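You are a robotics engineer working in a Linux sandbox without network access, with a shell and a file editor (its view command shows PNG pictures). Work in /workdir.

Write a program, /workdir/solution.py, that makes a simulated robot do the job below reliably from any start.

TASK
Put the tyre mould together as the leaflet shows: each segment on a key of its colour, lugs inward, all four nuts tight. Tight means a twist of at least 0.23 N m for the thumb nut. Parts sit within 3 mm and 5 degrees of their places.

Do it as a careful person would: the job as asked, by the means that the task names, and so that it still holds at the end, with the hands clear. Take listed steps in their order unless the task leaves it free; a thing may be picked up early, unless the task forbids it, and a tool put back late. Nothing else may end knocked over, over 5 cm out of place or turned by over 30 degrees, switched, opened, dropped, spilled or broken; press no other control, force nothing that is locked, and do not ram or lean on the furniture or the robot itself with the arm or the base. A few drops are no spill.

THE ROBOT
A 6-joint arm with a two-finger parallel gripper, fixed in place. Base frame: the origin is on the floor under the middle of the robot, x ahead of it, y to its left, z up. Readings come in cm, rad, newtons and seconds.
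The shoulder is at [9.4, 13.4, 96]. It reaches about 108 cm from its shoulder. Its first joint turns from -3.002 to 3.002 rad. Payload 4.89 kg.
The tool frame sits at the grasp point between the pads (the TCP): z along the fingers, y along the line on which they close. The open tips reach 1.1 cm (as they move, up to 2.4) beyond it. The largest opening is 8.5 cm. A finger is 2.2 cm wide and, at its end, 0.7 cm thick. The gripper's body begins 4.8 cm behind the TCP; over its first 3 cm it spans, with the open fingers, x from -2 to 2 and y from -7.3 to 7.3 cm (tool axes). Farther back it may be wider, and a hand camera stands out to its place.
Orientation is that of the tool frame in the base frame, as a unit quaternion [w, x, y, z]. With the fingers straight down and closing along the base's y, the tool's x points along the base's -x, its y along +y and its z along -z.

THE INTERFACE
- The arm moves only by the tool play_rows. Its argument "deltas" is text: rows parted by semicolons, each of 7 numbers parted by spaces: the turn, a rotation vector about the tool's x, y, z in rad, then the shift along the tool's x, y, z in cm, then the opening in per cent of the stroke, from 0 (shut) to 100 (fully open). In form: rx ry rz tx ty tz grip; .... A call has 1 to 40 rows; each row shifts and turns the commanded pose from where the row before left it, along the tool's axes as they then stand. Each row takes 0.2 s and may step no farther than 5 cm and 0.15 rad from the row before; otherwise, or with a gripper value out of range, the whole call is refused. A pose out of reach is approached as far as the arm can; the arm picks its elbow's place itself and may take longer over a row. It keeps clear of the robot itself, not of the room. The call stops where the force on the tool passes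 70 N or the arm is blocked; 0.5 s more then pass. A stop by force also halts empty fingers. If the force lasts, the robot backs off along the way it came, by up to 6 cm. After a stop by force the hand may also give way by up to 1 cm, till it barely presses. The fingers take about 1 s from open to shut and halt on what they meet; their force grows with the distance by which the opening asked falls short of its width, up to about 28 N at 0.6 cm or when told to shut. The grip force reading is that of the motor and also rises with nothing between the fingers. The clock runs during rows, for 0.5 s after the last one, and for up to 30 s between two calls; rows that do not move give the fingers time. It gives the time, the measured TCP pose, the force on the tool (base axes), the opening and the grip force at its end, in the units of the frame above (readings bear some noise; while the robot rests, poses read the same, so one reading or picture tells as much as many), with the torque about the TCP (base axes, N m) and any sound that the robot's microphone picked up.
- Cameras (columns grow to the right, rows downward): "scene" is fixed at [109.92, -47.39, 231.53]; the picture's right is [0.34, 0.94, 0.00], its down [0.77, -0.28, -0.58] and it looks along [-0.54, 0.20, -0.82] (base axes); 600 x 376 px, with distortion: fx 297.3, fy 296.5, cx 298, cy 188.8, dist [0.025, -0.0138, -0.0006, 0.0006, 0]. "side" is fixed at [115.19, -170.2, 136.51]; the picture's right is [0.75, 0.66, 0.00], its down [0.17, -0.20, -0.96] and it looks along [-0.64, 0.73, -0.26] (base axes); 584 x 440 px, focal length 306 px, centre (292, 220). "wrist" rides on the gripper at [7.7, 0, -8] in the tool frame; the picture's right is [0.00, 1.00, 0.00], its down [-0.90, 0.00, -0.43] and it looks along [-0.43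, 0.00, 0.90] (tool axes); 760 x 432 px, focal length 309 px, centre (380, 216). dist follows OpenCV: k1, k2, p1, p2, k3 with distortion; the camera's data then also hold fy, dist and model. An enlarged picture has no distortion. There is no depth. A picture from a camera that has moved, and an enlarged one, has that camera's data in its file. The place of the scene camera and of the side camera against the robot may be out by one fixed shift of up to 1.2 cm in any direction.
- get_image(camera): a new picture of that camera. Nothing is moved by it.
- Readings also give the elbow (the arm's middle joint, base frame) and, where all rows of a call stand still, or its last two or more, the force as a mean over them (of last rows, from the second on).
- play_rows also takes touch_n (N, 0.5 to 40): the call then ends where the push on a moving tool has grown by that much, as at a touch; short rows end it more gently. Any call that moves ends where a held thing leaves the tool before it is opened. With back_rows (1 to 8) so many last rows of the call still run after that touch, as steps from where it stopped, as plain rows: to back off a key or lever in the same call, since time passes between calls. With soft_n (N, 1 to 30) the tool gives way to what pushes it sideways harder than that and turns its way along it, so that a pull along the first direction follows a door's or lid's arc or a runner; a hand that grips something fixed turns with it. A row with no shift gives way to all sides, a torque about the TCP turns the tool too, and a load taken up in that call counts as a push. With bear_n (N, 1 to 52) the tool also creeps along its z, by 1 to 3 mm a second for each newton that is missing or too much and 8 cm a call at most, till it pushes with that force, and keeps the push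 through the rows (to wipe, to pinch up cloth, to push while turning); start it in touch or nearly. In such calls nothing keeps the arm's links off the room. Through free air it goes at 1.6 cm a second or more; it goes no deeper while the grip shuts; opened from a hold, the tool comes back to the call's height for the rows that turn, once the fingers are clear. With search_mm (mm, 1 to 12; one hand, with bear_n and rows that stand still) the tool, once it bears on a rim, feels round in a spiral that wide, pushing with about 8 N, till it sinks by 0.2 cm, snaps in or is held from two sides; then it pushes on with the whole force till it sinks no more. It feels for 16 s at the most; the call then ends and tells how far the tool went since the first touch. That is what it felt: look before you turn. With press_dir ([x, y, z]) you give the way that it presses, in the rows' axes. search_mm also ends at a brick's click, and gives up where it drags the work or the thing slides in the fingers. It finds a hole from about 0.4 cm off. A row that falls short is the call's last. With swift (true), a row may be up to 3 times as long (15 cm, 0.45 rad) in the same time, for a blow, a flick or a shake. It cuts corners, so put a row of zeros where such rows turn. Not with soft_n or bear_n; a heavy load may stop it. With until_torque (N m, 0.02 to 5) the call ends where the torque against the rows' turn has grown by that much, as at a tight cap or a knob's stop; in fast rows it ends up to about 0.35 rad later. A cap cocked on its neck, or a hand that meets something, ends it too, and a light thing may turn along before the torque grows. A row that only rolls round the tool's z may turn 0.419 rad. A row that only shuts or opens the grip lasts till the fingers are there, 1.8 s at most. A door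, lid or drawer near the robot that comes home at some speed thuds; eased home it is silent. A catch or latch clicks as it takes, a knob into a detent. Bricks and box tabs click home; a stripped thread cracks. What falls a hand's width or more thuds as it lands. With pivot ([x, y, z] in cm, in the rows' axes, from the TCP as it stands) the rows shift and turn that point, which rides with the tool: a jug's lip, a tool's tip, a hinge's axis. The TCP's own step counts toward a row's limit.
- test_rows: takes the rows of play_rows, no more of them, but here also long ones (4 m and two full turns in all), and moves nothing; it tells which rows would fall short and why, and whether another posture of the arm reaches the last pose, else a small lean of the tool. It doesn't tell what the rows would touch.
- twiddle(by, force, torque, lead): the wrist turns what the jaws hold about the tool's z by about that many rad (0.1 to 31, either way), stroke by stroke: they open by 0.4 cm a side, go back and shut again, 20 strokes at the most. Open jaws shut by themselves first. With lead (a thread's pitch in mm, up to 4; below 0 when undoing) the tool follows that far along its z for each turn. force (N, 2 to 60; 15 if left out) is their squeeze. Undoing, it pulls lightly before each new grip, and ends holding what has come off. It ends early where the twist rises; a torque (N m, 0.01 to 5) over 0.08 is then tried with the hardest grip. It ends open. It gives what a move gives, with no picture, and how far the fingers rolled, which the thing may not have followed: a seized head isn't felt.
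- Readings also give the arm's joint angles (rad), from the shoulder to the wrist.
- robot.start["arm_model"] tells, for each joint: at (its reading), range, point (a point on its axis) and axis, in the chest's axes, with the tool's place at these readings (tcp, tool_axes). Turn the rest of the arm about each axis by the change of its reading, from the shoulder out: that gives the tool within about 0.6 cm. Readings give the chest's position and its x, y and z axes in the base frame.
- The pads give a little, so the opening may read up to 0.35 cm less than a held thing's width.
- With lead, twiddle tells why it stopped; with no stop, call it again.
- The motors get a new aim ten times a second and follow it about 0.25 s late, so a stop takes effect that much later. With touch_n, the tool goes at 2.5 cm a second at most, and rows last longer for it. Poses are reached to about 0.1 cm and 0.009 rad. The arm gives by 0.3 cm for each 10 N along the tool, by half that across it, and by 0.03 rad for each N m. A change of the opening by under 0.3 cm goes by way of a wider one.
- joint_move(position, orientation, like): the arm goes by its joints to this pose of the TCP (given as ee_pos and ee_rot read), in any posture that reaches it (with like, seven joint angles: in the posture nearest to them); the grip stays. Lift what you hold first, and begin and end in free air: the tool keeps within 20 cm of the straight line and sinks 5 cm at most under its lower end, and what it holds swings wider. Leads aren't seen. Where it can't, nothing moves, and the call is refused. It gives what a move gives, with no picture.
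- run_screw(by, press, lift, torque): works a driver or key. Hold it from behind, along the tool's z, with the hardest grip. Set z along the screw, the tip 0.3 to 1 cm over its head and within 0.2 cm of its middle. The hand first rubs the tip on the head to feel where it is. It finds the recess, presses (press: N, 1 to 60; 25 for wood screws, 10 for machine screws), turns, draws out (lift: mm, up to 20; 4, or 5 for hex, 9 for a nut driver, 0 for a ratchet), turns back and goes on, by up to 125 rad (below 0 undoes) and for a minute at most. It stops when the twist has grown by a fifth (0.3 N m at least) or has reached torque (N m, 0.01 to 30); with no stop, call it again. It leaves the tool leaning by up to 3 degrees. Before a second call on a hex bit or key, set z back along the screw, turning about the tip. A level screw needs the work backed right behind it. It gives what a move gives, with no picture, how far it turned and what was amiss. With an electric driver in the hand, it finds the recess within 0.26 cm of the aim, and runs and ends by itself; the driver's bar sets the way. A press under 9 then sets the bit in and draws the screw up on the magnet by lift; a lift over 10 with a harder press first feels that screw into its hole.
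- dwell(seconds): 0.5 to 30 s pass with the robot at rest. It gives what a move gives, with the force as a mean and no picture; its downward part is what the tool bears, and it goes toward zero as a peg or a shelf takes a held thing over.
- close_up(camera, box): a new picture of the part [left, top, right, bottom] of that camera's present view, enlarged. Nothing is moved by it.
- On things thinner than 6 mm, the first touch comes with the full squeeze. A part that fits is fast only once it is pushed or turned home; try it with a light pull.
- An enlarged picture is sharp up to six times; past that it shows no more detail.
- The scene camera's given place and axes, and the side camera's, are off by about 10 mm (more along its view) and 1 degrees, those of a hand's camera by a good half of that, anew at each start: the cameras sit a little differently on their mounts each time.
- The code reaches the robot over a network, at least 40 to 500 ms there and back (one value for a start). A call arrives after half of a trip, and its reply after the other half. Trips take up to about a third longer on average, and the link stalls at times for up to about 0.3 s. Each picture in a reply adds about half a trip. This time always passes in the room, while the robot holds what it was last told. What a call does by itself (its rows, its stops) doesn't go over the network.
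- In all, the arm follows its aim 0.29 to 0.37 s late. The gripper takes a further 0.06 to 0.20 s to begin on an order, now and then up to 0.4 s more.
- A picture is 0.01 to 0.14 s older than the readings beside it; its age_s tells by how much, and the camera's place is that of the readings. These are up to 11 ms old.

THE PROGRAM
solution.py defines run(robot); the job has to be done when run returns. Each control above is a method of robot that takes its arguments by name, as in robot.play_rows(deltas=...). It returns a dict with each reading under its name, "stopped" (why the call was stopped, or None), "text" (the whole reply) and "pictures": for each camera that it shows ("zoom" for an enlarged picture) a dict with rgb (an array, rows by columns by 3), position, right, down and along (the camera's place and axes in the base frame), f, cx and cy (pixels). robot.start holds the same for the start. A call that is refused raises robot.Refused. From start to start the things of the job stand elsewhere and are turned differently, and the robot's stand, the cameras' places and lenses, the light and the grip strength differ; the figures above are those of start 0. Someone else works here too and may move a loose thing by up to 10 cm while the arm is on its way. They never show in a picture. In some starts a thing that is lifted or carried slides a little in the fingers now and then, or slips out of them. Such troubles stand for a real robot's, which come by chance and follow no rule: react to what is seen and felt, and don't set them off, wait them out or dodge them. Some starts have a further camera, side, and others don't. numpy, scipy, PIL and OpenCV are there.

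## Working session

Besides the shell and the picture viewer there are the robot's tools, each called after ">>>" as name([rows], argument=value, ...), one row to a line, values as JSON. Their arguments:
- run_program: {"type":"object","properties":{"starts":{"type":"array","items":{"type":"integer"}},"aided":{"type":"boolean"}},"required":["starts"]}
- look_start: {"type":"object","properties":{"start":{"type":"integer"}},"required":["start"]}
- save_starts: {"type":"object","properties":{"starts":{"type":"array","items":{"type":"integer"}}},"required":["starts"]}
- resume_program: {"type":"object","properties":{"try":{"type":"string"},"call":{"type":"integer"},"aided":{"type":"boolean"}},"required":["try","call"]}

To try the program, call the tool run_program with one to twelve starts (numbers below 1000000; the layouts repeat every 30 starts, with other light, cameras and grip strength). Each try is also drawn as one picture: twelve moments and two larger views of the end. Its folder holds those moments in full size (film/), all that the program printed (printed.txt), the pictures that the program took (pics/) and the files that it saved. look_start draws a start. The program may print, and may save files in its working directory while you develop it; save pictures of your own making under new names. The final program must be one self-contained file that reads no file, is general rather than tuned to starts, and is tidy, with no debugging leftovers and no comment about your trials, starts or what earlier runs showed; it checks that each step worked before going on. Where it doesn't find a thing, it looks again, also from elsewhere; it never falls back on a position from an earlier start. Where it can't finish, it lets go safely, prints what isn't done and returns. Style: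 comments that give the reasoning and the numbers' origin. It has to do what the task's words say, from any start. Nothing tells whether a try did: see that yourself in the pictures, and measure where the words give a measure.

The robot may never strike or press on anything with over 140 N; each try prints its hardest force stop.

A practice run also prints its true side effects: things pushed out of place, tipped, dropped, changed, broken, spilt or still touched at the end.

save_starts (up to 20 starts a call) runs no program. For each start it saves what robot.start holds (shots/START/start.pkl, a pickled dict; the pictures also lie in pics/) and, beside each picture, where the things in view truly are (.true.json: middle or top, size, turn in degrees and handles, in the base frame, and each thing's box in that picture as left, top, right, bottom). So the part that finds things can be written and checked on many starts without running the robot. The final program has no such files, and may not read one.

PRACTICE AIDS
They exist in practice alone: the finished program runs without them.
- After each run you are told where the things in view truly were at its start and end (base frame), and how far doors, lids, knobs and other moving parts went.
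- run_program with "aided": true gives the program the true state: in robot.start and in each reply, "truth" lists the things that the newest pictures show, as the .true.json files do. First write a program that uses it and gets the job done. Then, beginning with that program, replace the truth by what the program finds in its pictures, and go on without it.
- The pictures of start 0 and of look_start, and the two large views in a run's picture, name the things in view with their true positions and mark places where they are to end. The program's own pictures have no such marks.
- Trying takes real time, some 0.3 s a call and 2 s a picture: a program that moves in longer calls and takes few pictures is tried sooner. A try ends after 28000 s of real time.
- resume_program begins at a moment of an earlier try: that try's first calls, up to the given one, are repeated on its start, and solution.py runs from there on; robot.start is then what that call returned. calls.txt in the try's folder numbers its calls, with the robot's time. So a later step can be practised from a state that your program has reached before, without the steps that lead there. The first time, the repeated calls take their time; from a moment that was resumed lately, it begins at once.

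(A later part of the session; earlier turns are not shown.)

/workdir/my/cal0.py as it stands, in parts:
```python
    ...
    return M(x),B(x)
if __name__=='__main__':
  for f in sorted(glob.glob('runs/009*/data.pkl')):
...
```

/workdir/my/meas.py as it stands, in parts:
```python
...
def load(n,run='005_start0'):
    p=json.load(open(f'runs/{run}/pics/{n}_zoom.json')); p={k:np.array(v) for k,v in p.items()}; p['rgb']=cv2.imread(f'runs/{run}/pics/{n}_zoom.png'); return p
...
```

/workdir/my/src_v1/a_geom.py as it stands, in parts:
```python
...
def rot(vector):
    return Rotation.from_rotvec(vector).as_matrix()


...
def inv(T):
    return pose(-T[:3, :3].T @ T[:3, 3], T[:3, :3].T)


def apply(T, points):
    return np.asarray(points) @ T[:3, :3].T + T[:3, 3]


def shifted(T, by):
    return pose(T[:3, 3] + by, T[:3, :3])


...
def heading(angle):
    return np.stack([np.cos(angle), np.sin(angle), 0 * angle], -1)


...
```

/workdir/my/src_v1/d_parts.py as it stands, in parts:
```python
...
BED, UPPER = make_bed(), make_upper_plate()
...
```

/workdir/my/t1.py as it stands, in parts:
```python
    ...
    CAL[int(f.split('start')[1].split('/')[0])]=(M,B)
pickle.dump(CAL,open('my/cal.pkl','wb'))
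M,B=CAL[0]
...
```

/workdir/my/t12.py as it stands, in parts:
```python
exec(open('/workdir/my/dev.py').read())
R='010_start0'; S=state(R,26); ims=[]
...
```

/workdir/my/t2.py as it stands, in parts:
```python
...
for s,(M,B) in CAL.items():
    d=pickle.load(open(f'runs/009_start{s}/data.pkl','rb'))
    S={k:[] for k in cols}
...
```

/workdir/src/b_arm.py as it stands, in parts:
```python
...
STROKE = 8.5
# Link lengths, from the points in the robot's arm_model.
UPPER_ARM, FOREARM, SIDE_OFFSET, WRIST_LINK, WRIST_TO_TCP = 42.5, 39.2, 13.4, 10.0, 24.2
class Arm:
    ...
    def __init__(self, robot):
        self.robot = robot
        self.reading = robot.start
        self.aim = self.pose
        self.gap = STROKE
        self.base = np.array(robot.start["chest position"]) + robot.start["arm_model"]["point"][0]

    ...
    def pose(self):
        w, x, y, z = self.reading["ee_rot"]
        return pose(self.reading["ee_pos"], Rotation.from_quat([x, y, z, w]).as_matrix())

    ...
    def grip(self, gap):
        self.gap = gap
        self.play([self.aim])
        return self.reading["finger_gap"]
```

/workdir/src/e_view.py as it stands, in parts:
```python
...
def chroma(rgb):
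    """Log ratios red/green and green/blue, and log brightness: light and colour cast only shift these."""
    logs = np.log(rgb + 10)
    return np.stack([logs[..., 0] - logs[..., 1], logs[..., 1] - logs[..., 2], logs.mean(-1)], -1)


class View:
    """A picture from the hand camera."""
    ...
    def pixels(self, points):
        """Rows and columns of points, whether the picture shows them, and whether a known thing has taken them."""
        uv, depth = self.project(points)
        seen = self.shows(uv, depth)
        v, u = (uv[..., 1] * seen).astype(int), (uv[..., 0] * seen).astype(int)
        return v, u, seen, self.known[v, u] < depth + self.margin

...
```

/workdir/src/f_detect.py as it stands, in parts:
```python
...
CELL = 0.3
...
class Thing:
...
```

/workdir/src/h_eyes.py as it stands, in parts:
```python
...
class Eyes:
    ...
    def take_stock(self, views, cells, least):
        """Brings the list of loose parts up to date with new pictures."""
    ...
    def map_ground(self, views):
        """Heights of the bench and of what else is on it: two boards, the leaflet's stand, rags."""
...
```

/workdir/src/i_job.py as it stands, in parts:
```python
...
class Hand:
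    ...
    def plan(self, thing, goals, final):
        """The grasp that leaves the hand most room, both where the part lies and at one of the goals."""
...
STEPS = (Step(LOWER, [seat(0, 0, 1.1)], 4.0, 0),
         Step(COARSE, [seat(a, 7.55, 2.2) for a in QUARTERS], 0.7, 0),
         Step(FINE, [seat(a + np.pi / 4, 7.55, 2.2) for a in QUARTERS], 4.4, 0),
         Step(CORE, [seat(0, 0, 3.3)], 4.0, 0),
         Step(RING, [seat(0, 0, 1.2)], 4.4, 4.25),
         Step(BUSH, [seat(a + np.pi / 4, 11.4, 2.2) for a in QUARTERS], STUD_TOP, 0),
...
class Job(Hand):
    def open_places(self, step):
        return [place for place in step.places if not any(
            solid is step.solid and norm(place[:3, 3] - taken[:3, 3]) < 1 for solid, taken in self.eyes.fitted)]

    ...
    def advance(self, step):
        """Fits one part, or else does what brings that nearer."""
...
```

```bash
cd /workdir; cat > my/t9.py <<'EOF'
exec(open('/workdir/my/dev.py').read())
CAL=pickle.load(open('my/cal.pkl','rb'))
class Fake:
    start={'ee_pos':[50,2,111],'ee_rot':[0,0,1,0],'finger_gap':8.5,'t':0,'chest position':[0,0,96],'arm_model':pickle.load(open('shots/0/start.pkl','rb'))['arm_model']}
def offline(s):
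    M,B=CAL[s]; d=pickle.load(open(f'runs/009_start{s}/data.pkl','rb'))
    v=View(d['cal'][1],8.5,M,0); vv,uu,_,_=v.pixels(apply(B,4*heading(np.arange(40.)))); grey=np.median(chroma(v.rgb[vv,uu]),0)
    V=[View(p,8.5,M,grey) for p in d['survey']]
    job=Job(Fake); e=job.eyes; e.bed=Thing(BED,B); e.frame=pose(B[:3,3]-1.8*Z,rot(np.pi/4*Z))
    across, along = np.mgrid[-36:39:CELL, -69:72:CELL]
    e.cells = apply(e.frame, np.dstack([across, along, 0 * along]))
    return job,V
if __name__=='__main__':
    job,V=offline(int(sys.argv[1])); e=job.eyes; t0=time.time()
    e.take_stock(V,e.cells,0.2); e.map_ground(V); print('detect',time.time()-t0)
    def install(step,plan):
        tool=plan.part@plan.grasp.tool; tg=plan.goal@plan.grasp.tool
        print(step.solid.name,'cost %.1f own %.1f open %.1f lean %.0f %.0f  %.1fs'%(plan.cost,plan.grasp.cost,plan.opening,np.degrees(np.arccos(-tool[2,2])),np.degrees(np.arccos(-tg[2,2])),time.time()-t0))
        e.loose.remove(plan.thing); e.fitted.append((step.solid,shifted(inv(e.bed.T)@plan.goal,-step.let_go*Z)))
    def pick(plan): e.loose.remove(plan.thing); job.held=plan.thing; print('   regrasp lean %.0f %.0f'%tuple(np.degrees(np.arccos(-(T@plan.grasp.tool)[2,2])) for T in (plan.part,plan.goal)),plan.goal[:3,3])
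    def put(goal): e.loose.append(Thing(job.held.solid,goal))
    job.install=install; job.pick_up=pick; job.put_down=put; job.travel=job.check_hold=lambda *a:0
    for step in STEPS:
        for _ in range(8):
            if not job.open_places(step): break
            t0=time.time()
            try: job.advance(step)
            except Trouble as t: print('TROUBLE',t); break
EOF
(python3 my/t9.py 29 > my/o29.txt 2>&1 &  python3 my/t9.py 28 > my/o28.txt 2>&1; wait); cat my/o29.txt; grep -v found my/o28.txt
```

```text
/workdir/my/t9.py:18: RuntimeWarning: invalid value encountered in arccos
  print(step.solid.name,'cost %.1f own %.1f open %.1f lean %.0f %.0f  %.1fs'%(plan.cost,plan.grasp.cost,plan.opening,np.degrees(np.arccos(-tool[2,2])),np.degrees(np.arccos(-tg[2,2])),time.time()-t0))
  found closing ring [71.702 16.089 76.096] tilt 0 score 0.53
  found upper plate [28.032 69.635 76.447] tilt 6 score 0.51
  found lower plate [71.737 16.1   75.934] tilt 2 score 0.51
  found bead core [20.379 44.15  75.97 ] tilt 0 score 0.45
  found coarse segment [-0.517 50.781 76.314] tilt 1 score 0.53
  found coarse segment [10.377 47.623 77.095] tilt 1 score 0.49
  found fine segment [58.953 -6.903 75.362] tilt 93 score 0.47
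  found fine segment [59.57   8.902 77.097] tilt 1 score 0.47
  found fine segment [50.832  7.087 77.169] tilt 1 score 0.45
  found fine segment [57.488 26.766 77.166] tilt 2 score 0.44
  found coarse segment [ 2.706 60.307 77.002] tilt 11 score 0.43
  found coarse segment [22.547 28.906 75.944] tilt 90 score 0.41
  found bush [59.424 44.453 76.319] tilt 0 score 0.62
  found bush [ 8.917 40.537 76.342] tilt 0 score 0.58
  found bush [44.344 54.427 76.32 ] tilt 0 score 0.57
  found bush [29.021 29.278 74.86 ] tilt 91 score 0.47
  found thumb nut [46.29  13.498 75.943] tilt 1 score 0.57
  found thumb nut [50.555 51.779 75.096] tilt 0 score 0.57
  found thumb nut [36.327 19.017 75.161] tilt 2 score 0.56
  found thumb nut [51.224 15.854 75.957] tilt 1 score 0.54
detect 60.46815609931946
lower plate cost 1.4 own 0.0 open 6.3 lean 2 0  0.2s
coarse segment cost 1.4 own 0.0 open 4.4 lean 1 0  0.5s
coarse segment cost 1.9 own 0.0 open 4.4 lean 1 0  0.4s
coarse segment cost 2.3 own 0.0 open 4.4 lean 11 0  0.2s
  aside: coarse segment [0. 0. 1.] cost 5.2
   regrasp lean 65 25 [-3.982 61.484 76.265]
coarse segment cost 2.1 own 0.0 open 4.4 lean 0 0  0.2s
fine segment cost 4.5 own 2.3 open 4.4 lean 17 17  0.8s
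fine segment cost 4.6 own 1.4 open 4.4 lean 7 9  0.5s
fine segment cost 5.0 own 2.3 open 4.4 lean 16 17  0.3s
  aside: fine segment [0. 0. 1.] cost 3.7
   regrasp lean 28 65 [ 69.203 -11.701  76.265]
fine segment cost 6.3 own 2.9 open 4.4 lean 9 9  0.2s
bead core cost 1.1 own 0.0 open 6.9 lean 0 0  0.2s
closing ring cost 1.1 own 0.0 open 2.7 lean 0 0  0.1s
bush cost 1.7 own 0.0 open 3.3 lean 0 nan  2.3s
bush cost 1.7 own 0.0 open 3.3 lean 0 0  1.8s
bush cost 2.2 own 0.0 open 3.3 lean 0 0  1.2s
bush cost 6.5 own 3.1 open 3.3 lean 24 65  0.6s
upper plate cost 1.5 own 0.0 open 5.5 lean 6 0  0.1s
thumb nut cost 0.7 own 0.0 open 4.3 lean 2 0  0.8s
thumb nut cost 0.7 own 0.0 open 4.3 lean 0 0  0.6s
thumb nut cost 1.0 own 0.0 open 4.3 lean 1 nan  0.4s
thumb nut cost 1.2 own 0.0 open 4.3 lean 1 0  0.1s
detect 74.34713840484619
lower plate cost 1.5 own 0.0 open 6.3 lean 2 0  0.2s
coarse segment cost 1.2 own 0.0 open 4.4 lean 1 0  0.5s
coarse segment cost 1.8 own 0.0 open 4.4 lean 5 0  0.4s
coarse segment cost 2.2 own 0.0 open 4.4 lean 1 0  0.3s
coarse segment cost 2.4 own 0.0 open 4.4 lean 1 0  0.1s
fine segment cost 4.6 own 2.3 open 4.4 lean 17 17  1.1s
fine segment cost 5.1 own 2.3 open 4.4 lean 17 17  0.8s
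fine segment cost 6.5 own 2.9 open 4.4 lean 8 9  0.4s
fine segment cost 7.1 own 2.9 open 4.4 lean 9 9  0.2s
bead core cost 1.1 own 0.0 open 6.9 lean 0 0  0.2s
closing ring cost 1.2 own 0.0 open 2.7 lean 0 0  0.1s
bush cost 1.8 own 0.0 open 3.3 lean 0 0  1.9s
bush cost 1.9 own 0.0 open 3.3 lean 0 0  1.3s
bush cost 2.2 own 0.0 open 3.3 lean 0 0  1.2s
bush cost 2.5 own 0.0 open 3.3 lean 0 0  0.7s
upper plate cost 1.5 own 0.0 open 5.5 lean 6 0  0.1s
thumb nut cost 0.7 own 0.0 open 4.3 lean 1 0  1.3s
thumb nut cost 1.2 own 0.0 open 4.3 lean 0 0  0.9s
  aside: thumb nut [0. 0. 1.] cost inf
  aside: thumb nut [1. 0. 0.] cost 75.1
  aside: thumb nut [-1. -0. -0.] cost 75.1
  aside: thumb nut [0. 0. 1.] cost 71.1
  aside: thumb nut [1. 0. 0.] cost 67.9
  aside: thumb nut [-1. -0. -0.] cost 67.9
TROUBLE the hand finds no way to the thumb nut
```

>>> run_program(starts=[0,1,2,4])

```text
start 0: the program ran to its end; ended at 468 s after 295 calls; force stops 0; side effects: none; picture: runs/014_start0/film.png
truly, at the start (base frame, cm): keyed bed middle [60.1, 38.9, 78.4], turned -45.0 degrees; lower sidewall plate middle [88.4, 18.7, 75.9], turned -45.0 degrees; bead core middle [49.9, 63.1, 75.9], turned 132.0 degrees; closing ring middle [88.4, 18.7, 76.0], turned -45.0 degrees; upper sidewall plate middle [41.0, 74.9, 76.6], turned 42.0 degrees; coarse tread segment middle [18.2, 70.1, 76.2], turned 3.0 degrees; fine tread segment middle [68.8, 12.5, 77.0], turned 74.0 degrees; coarse tread segment middle [41.2, 51.0, 77.0], turned -27.0 degrees; fine tread segment middle [82.6, 4.9, 77.0], turned -45.0 degrees; coarse tread segment middle [21.6, 50.7, 76.7], turned -174.0 degrees; fine tread segment middle [81.6, -6.0, 76.7], turned 139.0 degrees; coarse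 tread segment middle [29.8, 43.4, 76.8], turned -136.0 degrees; fine tread segment middle [96.2, 6.3, 76.2], turned -123.0 degrees; distance bush middle [58.5, 59.0, 77.0], turned -98.0 degrees; distance bush middle [58.1, 67.2, 76.2], turned 114.0 degrees; distance bush middle [28.5, 64.7, 77.0], turned -7.0 degrees
truly, at the end (base frame, cm): keyed bed middle [60.1, 38.9, 78.4], turned -45.0 degrees; lower sidewall plate middle [60.1, 38.9, 76.9], turned -36.0 degrees; bead core middle [49.9, 63.1, 75.9], turned 132.0 degrees; closing ring middle [88.4, 18.7, 76.0], turned -45.0 degrees; upper sidewall plate middle [41.0, 74.9, 76.6], turned 42.0 degrees; coarse tread segment middle [65.1, 43.9, 78.0], turned -45.0 degrees; fine tread segment middle [68.8, 12.5, 77.0], turned 74.0 degrees; coarse tread segment middle [55.1, 44.0, 78.0], turned 45.0 degrees; fine tread segment middle [82.6, 4.9, 77.0], turned -45.0 degrees; coarse tread segment middle [55.0, 33.8, 78.0], turned 135.0 degrees; fine tread segment middle [81.6, -6.0, 76.7], turned 139.0 degrees; coarse tread segment middle [42.9, 39.0, 76.5], turned -122.0 degrees; fine tread segment middle [96.2, 6.3, 76.2], turned -123.0 degrees; distance bush middle [58.5, 59.0, 77.0], turned -98.0 degrees; distance bush middle [58.1, 67.2, 76.2], turned 114.0 degrees; thumb nut middle [78.5, 40.9, 75.0], turned -146.0 degrees
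real 850 cpu 211 robot 468

start 1: the program ran to its end; ended at 1628 s after 555 calls; force stops 0; side effects: none; picture: runs/014_start1/film.png
truly, at the start (base frame, cm): keyed bed middle [54.3, 31.2, 78.4], turned -45.0 degrees; lower sidewall plate middle [81.3, 11.6, 75.9], turned -45.0 degrees; bead core middle [21.1, 38.1, 75.7], turned 116.0 degrees; closing ring middle [81.3, 11.6, 76.0], turned -45.0 degrees; upper sidewall plate middle [32.7, 61.0, 76.7], turned -45.0 degrees; coarse tread segment middle [16.8, 49.2, 77.0], turned 92.0 degrees; fine tread segment middle [59.1, 4.9, 77.0], turned 97.0 degrees; coarse tread segment middle [15.3, 72.1, 76.2], turned 177.0 degrees; fine tread segment middle [75.5, -2.2, 77.0], turned -45.0 degrees; coarse tread segment middle [7.7, 63.7, 76.2], turned -56.0 degrees; fine tread segment middle [63.5, -2.2, 77.0], turned -125.0 degrees; coarse tread segment middle [25.1, 46.6, 77.0], turned 19.0 degrees; fine tread segment middle [72.7, -9.0, 77.0], turned 143.0 degrees; distance bush middle [47.2, 63.6, 76.2], turned -15.0 degrees; distance bush middle [28.6, 42.2, 77.0], turned -52.0 degrees; distance bush middle [38.8, 26.8, 76.2], turned -7.0 degrees
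truly, at the end (base frame, cm): keyed bed middle [54.3, 31.2, 78.4], turned -45.0 degrees; lower sidewall plate middle [54.3, 31.2, 76.9], turned -24.0 degrees; bead core middle [54.3, 31.2, 79.1], turned 115.0 degrees; closing ring middle [54.2, 31.3, 77.0], turned -29.0 degrees; upper sidewall plate middle [54.4, 31.2, 81.5], turned -45.0 degrees; coarse tread segment middle [49.2, 36.3, 78.0], turned 44.0 degrees; fine tread segment middle [54.2, 24.1, 78.0], turned 180.0 degrees; coarse tread segment middle [49.1, 26.1, 78.0], turned 135.0 degrees; fine tread segment middle [54.4, 38.3, 78.0], turned 0.0 degrees; coarse tread segment middle [59.3, 26.1, 78.0], turned -136.0 degrees; fine tread segment middle [61.5, 31.1, 78.0], turned -91.0 degrees; coarse tread segment middle [59.4, 36.2, 78.0], turned -46.0 degrees; fine tread segment middle [47.1, 31.2, 78.0], turned 89.0 degrees; distance bush middle [54.4, 42.6, 78.0], turned 16.0 degrees; distance bush middle [65.7, 31.1, 78.0], turned -99.0 degrees; distance bush middle [54.2, 19.8, 78.0], turned -150.0 degrees
real 3157 cpu 108 robot 1627

start 2: the program ran to its end; ended at 402 s after 264 calls; force stops 0; side effects: none; picture: runs/014_start2/film.png
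truly, at the start (base frame, cm): keyed bed middle [53.0, 53.0, 78.4], turned -45.0 degrees; lower sidewall plate middle [81.1, 31.8, 75.9], turned -46.0 degrees; bead core middle [32.9, 65.7, 75.9], turned -51.0 degrees; closing ring middle [81.1, 31.8, 76.0], turned -46.0 degrees; upper sidewall plate middle [36.1, 90.3, 76.6], turned -77.0 degrees; coarse tread segment middle [11.3, 88.4, 76.2], turned -163.0 degrees; fine tread segment middle [79.4, 12.5, 76.7], turned -31.0 degrees; coarse tread segment middle [27.0, 71.4, 77.0], turned -46.0 degrees; fine tread segment middle [57.4, 28.4, 77.0], turned 125.0 degrees; coarse tread segment middle [14.2, 72.0, 77.0], turned -157.0 degrees; fine tread segment middle [68.3, 21.8, 77.0], turned 148.0 degrees; coarse tread segment middle [20.1, 66.0, 77.0], turned -94.0 degrees; fine tread segment middle [69.8, 46.8, 77.0], turned 134.0 degrees; distance bush middle [21.6, 82.8, 77.0], turned -147.0 degrees; distance bush middle [39.9, 60.2, 77.0], turned -164.0 degrees; distance bush middle [62.1, 69.3, 76.2], turned -79.0 degrees
truly, at the end (base frame, cm): keyed bed middle [53.0, 53.0, 78.4], turned -45.0 degrees; lower sidewall plate middle [53.0, 53.1, 76.9], turned -31.0 degrees; bead core middle [32.9, 65.7, 75.9], turned -51.0 degrees; closing ring middle [81.1, 31.8, 76.0], turned -46.0 degrees; upper sidewall plate middle [36.1, 90.3, 76.6], turned -77.0 degrees; coarse tread segment middle [58.1, 58.2, 78.0], turned -45.0 degrees; fine tread segment middle [53.1, 60.2, 78.0], turned 0.0 degrees; coarse tread segment middle [47.9, 58.2, 78.0], turned 45.0 degrees; fine tread segment middle [57.4, 28.4, 77.0], turned 125.0 degrees; coarse tread segment middle [47.9, 48.0, 78.0], turned 135.0 degrees;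 fine tread segment middle [68.3, 21.8, 77.0], turned 148.0 degrees; coarse tread segment middle [58.1, 47.9, 78.0], turned -135.0 degrees; fine tread segment middle [53.0, 45.9, 78.0], turned 180.0 degrees; distance bush middle [21.6, 82.8, 77.0], turned -147.0 degrees; distance bush middle [39.9, 60.2, 77.0], turned -164.0 degrees; distance bush middle [20.9, 75.6, 77.0], turned -81.0 degrees
real 719 cpu 106 robot 402

start 4: the program ran to its end; ended at 814 s after 467 calls; force stops 0; side effects: none; picture: runs/014_start4/film.png
truly, at the start (base frame, cm): keyed bed middle [46.0, 38.9, 78.4], turned -45.0 degrees; lower sidewall plate middle [75.0, 19.9, 75.9], turned -42.0 degrees; bead core middle [22.5, 36.4, 75.6], turned 74.0 degrees; closing ring middle [75.0, 19.9, 76.0], turned -42.0 degrees; upper sidewall plate middle [25.7, 68.1, 76.7], turned -45.0 degrees; coarse tread segment middle [11.4, 62.0, 77.0], turned -45.0 degrees; fine tread segment middle [51.9, 23.1, 77.0], turned 64.0 degrees; coarse tread segment middle [39.7, 62.5, 77.1], turned -10.0 degrees; fine tread segment middle [68.9, 1.2, 77.0], turned 8.0 degrees; coarse tread segment middle [8.4, 49.6, 76.7], turned -94.0 degrees; fine tread segment middle [58.6, 7.6, 77.0], turned -42.0 degrees; coarse tread segment middle [3.6, 68.9, 76.2], turned -171.0 degrees; fine tread segment middle [51.3, 5.6, 76.2], turned 135.0 degrees; distance bush middle [58.0, 48.3, 76.2], turned 37.0 degrees; thumb nut middle [61.2, 28.5, 75.8], turned 137.0 degrees; thumb nut middle [62.5, 11.0, 75.8], turned -10.0 degrees
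truly, at the end (base frame, cm): keyed bed middle [46.0, 38.9, 78.4], turned -45.0 degrees; lower sidewall plate middle [46.0, 38.9, 76.9], turned -40.0 degrees; bead core middle [46.0, 38.9, 79.1], turned 59.0 degrees; closing ring middle [46.0, 38.8, 77.0], turned -16.0 degrees; upper sidewall plate middle [25.7, 68.1, 76.7], turned -45.0 degrees; coarse tread segment middle [40.9, 44.0, 78.0], turned 45.0 degrees; fine tread segment middle [45.9, 31.7, 78.0], turned 180.0 degrees; coarse tread segment middle [51.1, 43.9, 78.0], turned -45.0 degrees; fine tread segment middle [46.0, 46.0, 78.0], turned 0.0 degrees; coarse tread segment middle [51.1, 33.8, 78.0], turned -136.0 degrees; fine tread segment middle [53.1, 38.9, 78.0], turned -90.0 degrees; coarse tread segment middle [40.9, 33.8, 78.0], turned 135.0 degrees; fine tread segment middle [38.8, 38.9, 78.0], turned 90.0 degrees; distance bush middle [57.4, 38.9, 78.0], turned 25.0 degrees; thumb nut middle [61.2, 28.5, 75.8], turned 137.0 degrees; thumb nut middle [62.5, 11.0, 75.8], turned -10.0 degrees
real 1295 cpu 184 robot 813
```

```bash
cd /workdir; cut -c1-150 runs/014_start1/log.txt | grep -v -E "found|bed:" | awk 'NR<=400' | grep -v twiddle | head -150
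```

```text
#26 lower plate
#26   pick: cost 1.4 opening 6.3 [81.29 11.55 76.06] lean 1 t 35.4
#28     inspect: moved [ 0.1   0.02 -0.06] tilt 0.6 score 0.61 judged 0.53
#33     feel: short -0.06 [0.06 0.05 0.06] F [ 0.4 -0.2  0. ] 
#34     grip: gap 4.78 for 4.80 F [-0.7 -0.4  0.5] in hand [-0.06  0.06  1.96]
#38     hold: moved [-0.03 -0.02 -0.02] turned [-0.09 -0.21 -0.  ] score 0.48 gap 4.78
#43     feel: short 0.30 [-0.12 -0.03 -0.3 ] F [ 0.2  0.2 -2.5] touch
#46     placed: off [-0.02  0.06 -0.02] turned [ 0.66 -0.04 -0.01] score 0.63
#46 coarse segment
#46   pick: cost 1.3 opening 4.4 [16.6  49.15 77.08] lean 3 t 101.5
#48     inspect: moved [-0.11 -0.01  0.03] tilt 0.5 score 0.69 judged 0.65
#53     feel: short 0.05 [-0.02  0.05 -0.05] F [1.1 0.6 0.1] 
#54     grip: gap 2.92 for 2.90 F [-0.9 -0.7 -0.2] in hand [-0.05  0.22  2.31]
#58     hold: moved [ 0.03  0.06 -0.01] turned [0.45 0.09 0.65] score 0.67 gap 2.92
#63     feel: short 0.28 [ 0.03 -0.03 -0.28] F [-0.1  0.2  0.4] touch
#65     feel: short 0.02 [-0.   -0.04  0.02] F [-1.3  1.1 -1.5] 
#68     placed: off [-0.08 -0.03 -0.01] turned [ 0.34  0.26 -0.08] score 0.59
#68 coarse segment
#68   pick: cost 2.2 opening 4.4 [25.05 46.72 77.1 ] lean 4 t 140.2
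#70     inspect: moved [-0.07  0.14 -0.02] tilt 0.4 score 0.62 judged 0.63
#75     feel: short -0.05 [ 0.01 -0.01  0.05] F [ 0.4  0.  -0.6] 
#76     grip: gap 2.92 for 2.90 F [-0.5 -0.3  1.2] in hand [-0.76  0.16  2.2 ]
#80     hold: moved [-0.03 -0.07 -0.01] turned [ 1.07 -0.32  0.4 ] score 0.70 gap 2.92
#85     feel: short 0.22 [ 0.02 -0.05 -0.23] F [ 0.3  0.2 -0.4] touch
#87     feel: short 0.05 [-0.01 -0.06  0.05] F [ 0.8 -0.2 -2.8] 
#90     placed: off [-0.05 -0.01 -0.01] turned [ 0.15  0.18 -0.3 ] score 0.58
#90 coarse segment
#90   pick: cost 2.2 opening 4.4 [15.08 71.95 75.99] lean 3 t 178.1
#92     inspect: moved [ 0.33 -0.08  0.12] tilt 3.7 score 0.60 judged 0.59
#97     feel: short -0.01 [-0.08  0.05  0.01] F [-0.3  0.  -0.3] 
#98     grip: gap 2.95 for 2.90 F [ 0.3 -0.3  3.1] in hand [ 0.08 -0.16  2.25]
#102     hold: moved [ 0.04 -0.08 -0.03] turned [-0.82 -1.74  0.32] score 0.70 gap 2.88
#107     feel: short 0.23 [-0.04  0.03 -0.23] F [-0.1  0.1 -0.6] touch
#109     feel: short 0.02 [-0.01  0.04  0.07] F [-0.7  0.3 -1.6] 
#112     placed: off [-0.07  0.05  0.01] turned [-0.39  0.17 -0.2 ] score 0.57
#112 coarse segment
#112   pick: cost 2.3 opening 4.4 [ 7.95 63.81 76.25] lean 0 t 218.9
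#114     inspect: moved [-0.06  0.01 -0.  ] tilt 0.4 score 0.60 judged 0.60
#119     feel: short 0.00 [-0.01  0.04 -0.  ] F [-0.3  0.1 -0.6] 
#120     grip: gap 2.87 for 2.90 F [-0.4  0.  -0.3] in hand [-0.04 -0.22  2.26]
#124     hold: moved [ 0.05 -0.07 -0.03] turned [-0.32 -0.49 -0.25] score 0.70 gap 2.87
#129     feel: short 0.22 [-0.02  0.08 -0.22] F [ 0.7 -0.6 -0.6] touch
#131     feel: short 0.03 [-0.02  0.02 -0.02] F [ 1.6  1.1 -2.1] 
#134     placed: off [-0.08 -0.02 -0.01] turned [-0.28  0.15  0.13] score 0.64
#134 fine segment
#134   pick: cost 4.6 opening 4.4 [58.69  4.86 77.15] lean 18 t 262.2
#136     inspect: moved [ 0.08 -0.02 -0.17] tilt 2.0 score 0.67 judged 0.64
#141     feel: short 0.06 [ 0.03  0.01 -0.06] F [ 0.4  0.8 -0.3] 
#142     grip: gap 2.91 for 2.90 F [-0.5 -0.3  0.8] in hand [ 1.13 -0.06  3.03]
#146     hold: moved [0.05 0.01 0.01] turned [-1.03 -0.75  0.25] score 0.62 gap 2.91
#151     feel: short 0.20 [-0.01 -0.01 -0.2 ] F [3.3 0.5 2.4] 
#153     feel: short 0.05 [ 0.02  0.05 -0.11] F [ 0.7  0.5 -0.5] 
#156     placed: off [-0.01  0.01  0.  ] turned [-0.05  0.67  0.52] score 0.63
#156 fine segment
#156   pick: cost 5.5 opening 4.4 [75.69 -1.95 77.08] lean 17 t 304.9
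#158     inspect: moved [-0.02  0.02  0.01] tilt 0.4 score 0.55 judged 0.55
#163     feel: short -0.03 [ 0.02 -0.06  0.03] F [ 0.6  0.4 -0.2] 
#164     grip: gap 2.88 for 2.90 F [-0.1  0.7 -0.9] in hand [-1.2   0.05  2.95]
#168     hold: moved [ 0.   -0.16  0.06] turned [1.22 3.53 4.21] score 0.63 gap 2.72
#173     feel: short 4.59 [-0.04 -0.02 -4.59] F [-0.3  0.6 -2.3] touch
#175     hold: moved [-0.08 -0.02  0.  ] turned [ 0.49 -1.39  0.03] score 0.62 gap 2.72
#180     feel: short 4.54 [-0.01  0.03 -4.54] F [ 1.2  0.2 -1.9] touch
#182     hold: moved [-0.16 -0.04 -0.02] turned [ 0.52 -2.92 -0.  ] score 0.61 gap 2.72
#187     feel: short 4.58 [ 0.08  0.01 -4.58] F [ 0.9 -0.2 -1.7] touch
#189     hold: moved [0.12 0.03 0.03] turned [-0.21  4.56  0.26] score 0.62 gap 2.72
#194     feel: short 0.31 [ 0.03 -0.13 -0.31] F [-0.4 -0.2 -1.4] touch
#196     feel: short 0.16 [ 0.02 -0.16  0.02] F [-1.1  2.6 -2.3] 
#199     placed: off [-0.07 -0.05  0.03] turned [-0.02  0.14 -0.02] score 0.52
#199 fine segment
#199   pick: cost 5.7 opening 4.4 [63.79 -2.51 77.07] lean 9 t 371.6
#201     inspect: moved [-0.09  0.09 -0.05] tilt 1.7 score 0.65 judged 0.62
#206     feel: short 0.03 [ 0.08  0.08 -0.03] F [-0.1  0.5 -0.6] 
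#207     grip: gap 2.96 for 2.90 F [-0.1 -0.1  0.8] in hand [ 1.08 -0.14  3.02]
#211     hold: moved [ 0.05 -0.01  0.02] turned [1.63 0.85 0.06] score 0.66 gap 2.91
#216     feel: short 0.20 [-0.02 -0.05 -0.2 ] F [ 0.   0.  -0.8] 
#218     feel: short 0.06 [-0.06 -0.   -0.14] F [ 0.3 -0.3 -1.4] 
#221     placed: off [-0.05  0.03  0.01] turned [-0.19  0.08  0.31] score 0.64
#221 fine segment
#221   pick: cost 6.1 opening 4.4 [72.5  -9.38 77.09] lean 9 t 409.9
#223     inspect: moved [ 0.02 -0.   -0.04] tilt 0.1 score 0.64 judged 0.61
#228     feel: short 0.10 [ 0.01 -0.02 -0.1 ] F [-0.1 -0.4 -0.3] 
#229     grip: gap 2.94 for 2.90 F [ 0.7 -0.9  0.2] in hand [ 1.14 -0.1   3.11]
#233     hold: moved [-0.02 -0.05 -0.06] turned [ 0.08  0.04 -0.59] score 0.66 gap 2.94
#238     feel: short 0.15 [-0.    0.07 -0.15] F [ 0.5 -0.6 -0.7] touch
#240     feel: short 0.01 [0.01 0.09 0.06] F [-0.8  0.8 -2.7] 
#243     placed: off [-0.21  0.15 -0.1 ] turned [2.02 2.91 0.07] score 0.70
#243 bead core
#243   pick: cost 1.4 opening 6.9 [21.09 38.   75.72] lean 15 t 451.7
#245     inspect: moved [0.02 0.04 0.01] tilt 14.8 score 0.66 judged 0.60
#250     feel: short 0.04 [ 0.04 -0.01 -0.05] F [ 0.8  0.  -1.2] 
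#251     grip: gap 5.31 for 5.40 F [ 0.1 -0.5 -0.3] in hand [-0.03 -0.02  1.56]
#255     hold: moved [ 0.04 -0.01  0.01] turned [-0.01 -0.13  0.  ] score 0.69 gap 5.31
#260     feel: short 0.18 [ 0.01 -0.05 -0.18] F [0.5 0.9 1.1] 
#263     placed: off [-0.02 -0.01 -0.01] turned [-0.   -0.15  0.  ] score 0.71
#263 closing ring
#263   pick: cost 1.1 opening 2.7 [81.28 11.55 76.11] lean 0 t 488.6
#265     inspect: moved [-0.02  0.01 -0.01] tilt 0.1 score 0.71 judged 0.57
#270     feel: short -0.07 [ 0.04 -0.01  0.07] F [-0.3  0.1 -0.8] 
#271     grip: gap 1.27 for 1.20 F [ 0.9  0.1 -0.1] in hand [-0.06 -9.45  1.48]
#275     hold: moved [0.11 0.02 0.26] turned [-1.14 -0.08 -0.59] score 0.61 gap 1.26
#280     feel: short 0.02 [ 0.12  0.02 -0.02] F [-0.3 -0.9 -3.9] 
#284     placed: off [0.1  0.   0.05] turned [ 0.25 -0.09  0.  ] score 0.75
#284 bush
#284   pick: cost 1.6 opening 3.3 [38.75 26.7  76.35] lean 0 t 526.0
#286     inspect: moved [ 0.11  0.1  -0.34] tilt 0.5 score 0.79 judged 0.62
#291     feel: short -0.05 [ 0.02 -0.06  0.05] F [-0.8  0.1  0.2] 
#292     grip: gap 1.67 for 1.80 F [-0.4 -0.4 -0.4] in hand [-0.   -0.05  2.87]
#296     hold: moved [-0.06 -0.02 -0.18] turned [ 0.04  0.07 -0.07] score 0.70 gap 1.67
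#301     feel: short 0.14 [-0.14 -0.03 -0.14] F [3.  1.9 1.1] 
#304     placed: off [0.01 0.03 0.06] turned [-0.11 -0.03  0.01] score 0.72
#304 bush
#304   pick: cost 2.2 opening 3.3 [47.2  63.6  76.37] lean 0 t 562.4
#306     inspect: moved [-0.   -0.01 -0.03] tilt 0.3 score 0.72 judged 0.58
#311     feel: short -0.05 [0.02 0.04 0.05] F [ 0.4 -1.6  0.9] 
#312     grip: gap 1.77 for 1.80 F [0.  0.2 0. ] in hand [-0.04  0.02  2.87]
#316     hold: moved [0.   0.03 0.03] turned [-0.07 -0.03  0.  ] score 0.64 gap 1.77
#321     feel: short 0.26 [-0.02  0.01 -0.26] F [0.1 0.3 0.7] touch
#324     placed: off [0.02 0.03 0.  ] turned [-0.11 -0.07 -0.01] score 0.75
#324 bush
#324   pick: cost 2.6 opening 3.3 [28.61 42.15 77.16] lean 0 t 599.8
#326     inspect: moved [ 0.1   0.14 -0.35] tilt 0.5 score 0.81 judged 0.58
#331     feel: short -0.00 [ 0.01 -0.04  0.01] F [ 0.7  0.5 -0.6] 
#332     grip: gap 1.77 for 1.80 F [0.6 0.8 1.3] in hand [ 0.03 -0.04  2.91]
#336     hold: moved [-0.07 -0.01 -0.06] turned [ 0.07  0.18 -0.  ] score 0.65 gap 1.77
#341     feel: short 3.96 [-0.12 -0.01 -3.96] F [ 2.9  1.9 -0.2] touch
#343     hold: moved [-0.03  0.01 -0.  ] turned [ 0.03 -0.12 -0.  ] score 0.68 gap 1.69
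#348     feel: short 0.02 [-0.12 -0.07 -0.02] F [3.2 1.9 3.4] 
#351     placed: off [-0.01  0.03  0.02] turned [-0.09  0.07 -0.01] score 0.77
#351 bush
#351   pick: cost 2.8 opening 3.3 [15.31 40.74 76.33] lean 0 t 648.0
#353     inspect: moved [-0.01  0.02 -0.04] tilt 0.1 score 0.75 judged 0.60
#358     feel: short -0.03 [-0.07 -0.07  0.03] F [ 0.2  0.3 -0.1] 
#359     grip: gap 1.81 for 1.80 F [-0.1 -0.1  0.6] in hand [0.1  0.01 2.89]
#363     hold: moved [-0.12  0.06  0.1 ] turned [ 0.38  0.9  -0.01] score 0.68 gap 1.81
#368     feel: short 0.15 [-0.   -0.11 -0.15] F [0.8 0.8 1.1] touch
#371     placed: off [-0.    0.03  0.07] turned [-0.09 -0.01 -0.01] score 0.70
#371 upper plate
#371   pick: cost 1.5 opening 5.5 [32.72 60.98 76.77] lean 0 t 685.6
#373     inspect: moved [ 0.01 -0.03 -0.03] tilt 0.1 score 0.61 judged 0.50
#378     feel: short 0.04 [-0.04 -0.08 -0.04] F [0.  0.3 0.1] 
#379     grip: gap 4.01 for 4.00 F [-0.9  0.1  0.6] in hand [-0.03 -0.08  1.84]
#381   TROUBLE stopped in row 9: the held thing left the tool; the commanded pose is now the measured one [34.26 59.12 87.  ]
#389 upper plate
#389   pick: cost 1.5 opening 5.5 [32.73 60.98 76.78] lean 0 t 717.0
#391     inspect: moved [ 0.01 -0.   -0.02] tilt 0.1 score 0.61 judged 0.50
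#396     feel: short 0.09 [-0.02 -0.05 -0.09] F [0.4 0.3 0.6] 
#397     grip: gap 4.00 for 4.00 F [ 0.  -0.6  0.7] in hand [-0.03 -0.06  1.88]
#401     hold: moved [-0.01 -0.06 -0.03] turned [ 0.07 -0.43 -0.15] score 0.59 gap 4.0
#406     feel: short 0.24 [-0.11 -0.01 -0.24] F [-1.7 -0.4  1.8] 
#409     placed: off [ 0.07 -0.09 -0.01] turned [-0.15 -0.11  0.04] score 0.59
```

```bash
cd /workdir; grep twiddle runs/014_start1/log.txt | cut -c1-520 | head -8; grep -c twiddle runs/014_start1/log.txt; for s in 0 2 4; do echo == $s; grep TROUBLE runs/014_start$s/log.txt | cut -c1-150; done
```

```text
#436     twiddle: {'stopped': None, 't': 864.8, 'ee_pos': [65.66, 31.13, 84.49], 'ee_rot': [0.007, 0.925, 0.379, -0.003], 'wrist_force': [-0.1, 0.4, -0.4], 'mean force': [0.09, 0.16, -0.02], 'ft_torque': [-0.01, 0.03, 0.03], 'finger_gap': 4.22, 'gripper_force': 0.0, 'fingers rolled': 18.326, 'strokes': 7} z -0.3265391400478279
#437     twiddle: {'stopped': None, 't': 928.9, 'ee_pos': [65.72, 31.18, 84.21], 'ee_rot': [0.001, 0.924, 0.383, -0.002], 'wrist_force': [-0.6, -0.8, 0.4], 'mean force': [0.14, -0.11, -0.04], 'ft_torque': [0.02, -0.01, 0.0], 'finger_gap': 4.16, 'gripper_force': 0.1, 'fingers rolled': 15.708, 'strokes': 6} z -0.606539140047829
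#438     twiddle: {'stopped': 'the twist at the wrist rose to the torque asked for', 't': 964.6, 'ee_pos': [65.71, 31.18, 84.18], 'ee_rot': [-0.003, -0.347, 0.938, -0.006], 'wrist_force': [-0.4, 0.0, -1.3], 'mean force': [0.09, 0.0, 0.03], 'ft_torque': [-0.03, 0.01, -0.01], 'finger_gap': 4.12, 'gripper_force': 0.1, 'fingers rolled': 3.979, 'strokes': 4} z -0.636539140047816
#468     twiddle: {'stopped': None, 't': 1074.6, 'ee_pos': [54.2, 19.86, 84.65], 'ee_rot': [0.007, 0.955, 0.297, -0.002], 'wrist_force': [0.5, -0.2, 0.4], 'mean force': [-0.01, 0.16, 0.1], 'ft_torque': [-0.02, 0.04, 0.01], 'finger_gap': 4.18, 'gripper_force': 0.1, 'fingers rolled': 18.5, 'strokes': 7} z -0.1665391400478171
#469     twiddle: {'stopped': None, 't': 1138.4, 'ee_pos': [54.19, 19.8, 84.37], 'ee_rot': [-0.002, 0.956, 0.294, -0.004], 'wrist_force': [-0.1, -0.6, -0.4], 'mean force': [-0.22, 0.02, -0.15], 'ft_torque': [0.0, 0.02, -0.01], 'finger_gap': 4.17, 'gripper_force': 0.0, 'fingers rolled': 15.708, 'strokes': 6} z -0.44653914004781825
#470     twiddle: {'stopped': 'the twist at the wrist rose to the torque asked for', 't': 1174.9, 'ee_pos': [54.19, 19.83, 84.33], 'ee_rot': [-0.003, 0.184, 0.983, -0.002], 'wrist_force': [0.3, -0.7, 0.3], 'mean force': [0.2, 0.14, -0.05], 'ft_torque': [0.03, 0.0, 0.02], 'finger_gap': 4.12, 'gripper_force': 0.1, 'fingers rolled': 3.648, 'strokes': 4} z -0.4865391400478245
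#500     twiddle: {'stopped': None, 't': 1285.6, 'ee_pos': [42.87, 31.33, 84.47], 'ee_rot': [0.004, 0.91, 0.415, -0.001], 'wrist_force': [0.8, 0.9, -0.8], 'mean force': [-0.06, 0.11, -0.16], 'ft_torque': [0.04, -0.04, 0.02], 'finger_gap': 4.12, 'gripper_force': 0.0, 'fingers rolled': 18.5, 'strokes': 7} z -0.34653914004782393
#501     twiddle: {'stopped': None, 't': 1349.7, 'ee_pos': [42.93, 31.32, 84.28], 'ee_rot': [-0.003, 0.909, 0.416, -0.006], 'wrist_force': [-0.2, 0.4, 0.6], 'mean force': [0.07, -0.07, 0.15], 'ft_torque': [-0.01, -0.01, 0.05], 'finger_gap': 4.12, 'gripper_force': 0.1, 'fingers rolled': 15.708, 'strokes': 6} z -0.5365391400478217
12
== 0
#78   TROUBLE stopped in row 17: the held thing left the tool; the commanded pose is now the measured one [58.88 35.59 89.01]
#148   TROUBLE the coarse segment is not where it was [84.13 47.35 84.17]
#171   TROUBLE the hand finds no way to the coarse segment [ 63.46  17.17 100.41]
#194   TROUBLE the hand finds no way to the coarse segment [ 61.71  22.14 101.  ]
#217   TROUBLE the hand finds no way to the coarse segment [ 59.24  27.58 100.15]
#240   TROUBLE the hand finds no way to the coarse segment [63.05 16.96 99.8 ]
#249   TROUBLE the coarse segment is not where it was [78.99 54.85 85.09]
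#272   TROUBLE the hand finds no way to the coarse segment [ 62.29  22.23 100.26]
== 2
#192   TROUBLE the hand finds no way to the fine segment [51.03 59.86 87.41]
#215   TROUBLE the hand finds no way to the fine segment [ 52.87  41.52 100.23]
#222   TROUBLE the hand finds no way to the fine segment [69.   63.1  94.98]
#229   TROUBLE the hand finds no way to the fine segment [69.07 63.06 94.95]
#236   TROUBLE the hand finds no way to the fine segment [69.12 62.96 95.23]
#243   TROUBLE the hand finds no way to the fine segment [68.95 63.04 95.06]
#250   TROUBLE the hand finds no way to the fine segment [69.27 63.   95.14]
#257   TROUBLE the hand finds no way to the fine segment [69.23 62.82 95.06]
== 4
#112   TROUBLE the hand finds no way to the coarse segment [40.85 33.64 87.3 ]
#189   TROUBLE stopped in row 8: the held thing left the tool; the commanded pose is now the measured one [57.4   9.24 88.4 ]
#364   TROUBLE the hand finds no way to the bush [46.   50.38 87.76]
#397   TROUBLE stopped in row 8: the held thing left the tool; the commanded pose is now the measured one [34.42 47.01 88.98]
#423   TROUBLE the bush is not where it was [90.59 35.49 82.8 ]
#446   TROUBLE the hand finds no way to the bush [ 45.5   27.25 100.28]
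#453   TROUBLE the hand finds no way to the bush [88.82 31.84 94.97]
#460   TROUBLE the hand finds no way to the bush [88.9  32.01 95.03]
```

```bash
cd /workdir; sed -n '/^#68 coarse/,$p' runs/014_start0/log.txt | grep -v -E "bed:|feel|hold:|grip:" | cut -c1-130 | head -60; echo; sed -n '/^#192/,/^#222/p' runs/014_start2/log.txt | cut -c1-130;  grep -h "bed:" runs/014_start*/log.txt | awk '{print $NF}' | sort | tr '\n' ' '
```

```text
#68 coarse segment
#68   pick: cost 1.2 opening 4.4 [30.02 43.18 76.94] lean 12 t 113.4
#70     inspect: moved [ 0.03  0.03 -0.03] tilt 11.8 score 0.62 judged 0.62
#78   TROUBLE stopped in row 17: the held thing left the tool; the commanded pose is now the measured one [58.88 35.59 89.01]
#102   found coarse segment [86.66 50.43 76.43] tilt 113 score 0.36
#102 coarse segment
#102   pick: cost 1.6 opening 4.4 [21.56 50.38 76.77] lean 11 t 151.5
#104     inspect: moved [ 0.01  0.01 -0.  ] tilt 10.7 score 0.61 judged 0.59
#124     placed: off [-0.08  0.02 -0.  ] turned [-0.36 -0.08 -0.14] score 0.60
#124 coarse segment
#124   pick: cost 2.1 opening 4.4 [18.15 70.48 76.24] lean 0 t 199.2
#126     inspect: moved [ 0.01  0.03 -0.02] tilt 0.4 score 0.60 judged 0.60
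#146     placed: off [-0.11  0.03 -0.01] turned [ 0.03  0.56 -0.26] score 0.59
#146 coarse segment
#146   aside: coarse segment [0. 0. 1.] cost 6.1
#146   pick: cost 6.1 opening 8.2 [86.66 50.43 76.43] lean 48 t 229.8
#148     inspect: moved [-0.98 -0.24  0.49] tilt 124.2 score 0.26 judged 0.16
#148   TROUBLE the coarse segment is not where it was [84.13 47.35 84.17]
#171   found coarse segment [80.58 54.89 77.13] tilt 68 score 0.32
#171 coarse segment
#171   aside: coarse segment [0. 0. 1.] cost inf
#171   aside: coarse segment [1. 0. 0.] cost inf
#171   aside: coarse segment [-1. -0. -0.] cost inf
#171   TROUBLE the hand finds no way to the coarse segment [ 63.46  17.17 100.41]
#178   gone coarse segment [80.58 54.89 77.13]
#194   found coarse segment [87.96 50.38 76.2 ] tilt 89 score 0.33
#194 coarse segment
#194   aside: coarse segment [0. 0. 1.] cost inf
#194   aside: coarse segment [1. 0. 0.] cost inf
#194   aside: coarse segment [-1. -0. -0.] cost inf
#194   TROUBLE the hand finds no way to the coarse segment [ 61.71  22.14 101.  ]
#201   gone coarse segment [87.96 50.38 76.2 ]
#217   found coarse segment [84.8  53.17 76.31] tilt 87 score 0.33
#217 coarse segment
#217   aside: coarse segment [0. 0. 1.] cost inf
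#217   aside: coarse segment [1. 0. 0.] cost inf
#217   aside: coarse segment [-1. -0. -0.] cost inf
#217   TROUBLE the hand finds no way to the coarse segment [ 59.24  27.58 100.15]
#224   gone coarse segment [84.8  53.17 76.31]
#240   found coarse segment [87.76 50.6  76.04] tilt 89 score 0.32
#240 coarse segment
#240   aside: coarse segment [0. 0. 1.] cost 42.0
#240   aside: coarse segment [1. 0. 0.] cost 41.7
#240   aside: coarse segment [-1. -0. -0.] cost inf
#240   TROUBLE the hand finds no way to the coarse segment [63.05 16.96 99.8 ]
#247   gone coarse segment [87.76 50.6  76.04]
#247   found coarse segment [80.68 57.87 77.27] tilt 107 score 0.38
#247 coarse segment
#247   aside: coarse segment [0. 0. 1.] cost 5.6
#247   pick: cost 5.6 opening 8.2 [80.68 57.87 77.27] lean 45 t 396.4
#249     inspect: moved [ 0.31 -0.05  0.38] tilt 106.4 score 0.20 judged 0.12
#249   TROUBLE the coarse segment is not where it was [78.99 54.85 85.09]
#272   found coarse segment [84.61 53.21 76.47] tilt 95 score 0.29
#272 coarse segment
#272   aside: coarse segment [0. 0. 1.] cost inf
#272   aside: coarse segment [1. 0. 0.] cost inf
#272   aside: coarse segment [-1. -0. -0.] cost inf
#272   TROUBLE the hand finds no way to the coarse segment [ 62.29  22.23 100.26]
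#279   gone coarse segment [84.61 53.21 76.47]
#295   found coarse segment [84.92 53.14 76.22] tilt 86 score 0.34

#192     placed: off [-0.04 -0.02  0.02] turned [-0.21  0.22 -0.18] score 0.54
#192 fine segment
#192   aside: fine segment [0. 0. 1.] cost inf
#192   aside: fine segment [1. 0. 0.] cost inf
#192   aside: fine segment [-1. -0. -0.] cost inf
#192   aside: fine segment [0. 0. 1.] cost inf
#192   aside: fine segment [1. 0. 0.] cost inf
#192   aside: fine segment [-1. -0. -0.] cost inf
#192   TROUBLE the hand finds no way to the fine segment [51.03 59.86 87.41]
#199   gone fine segment [76.87 68.3  77.62]
#215   found fine segment [80.6  72.47 76.55] tilt 87 score 0.34
#215 fine segment
#215   aside: fine segment [0. 0. 1.] cost inf
#215   aside: fine segment [1. 0. 0.] cost inf
#215   aside: fine segment [-1. -0. -0.] cost inf
#215   aside: fine segment [0. 0. 1.] cost inf
#215   aside: fine segment [1. 0. 0.] cost inf
#215   aside: fine segment [-1. -0. -0.] cost inf
#215   TROUBLE the hand finds no way to the fine segment [ 52.87  41.52 100.23]
#222 fine segment
0.42 0.49 0.53 0.54 0.55 0.55 0.55 0.56 0.56 0.56 0.57 0.58 0.58 0.58 0.58 0.59 0.59 0.59 0.60 0.60 0.60 0.60 0.60 0.60 0.60 0.61 0.61 0.61 0.61 0.61 0.61 0.61 0.61 0.62 0.62 0.62 0.62 0.62 0.63 0.63 0.63 0.63 0.64 0.66 0.66 
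```

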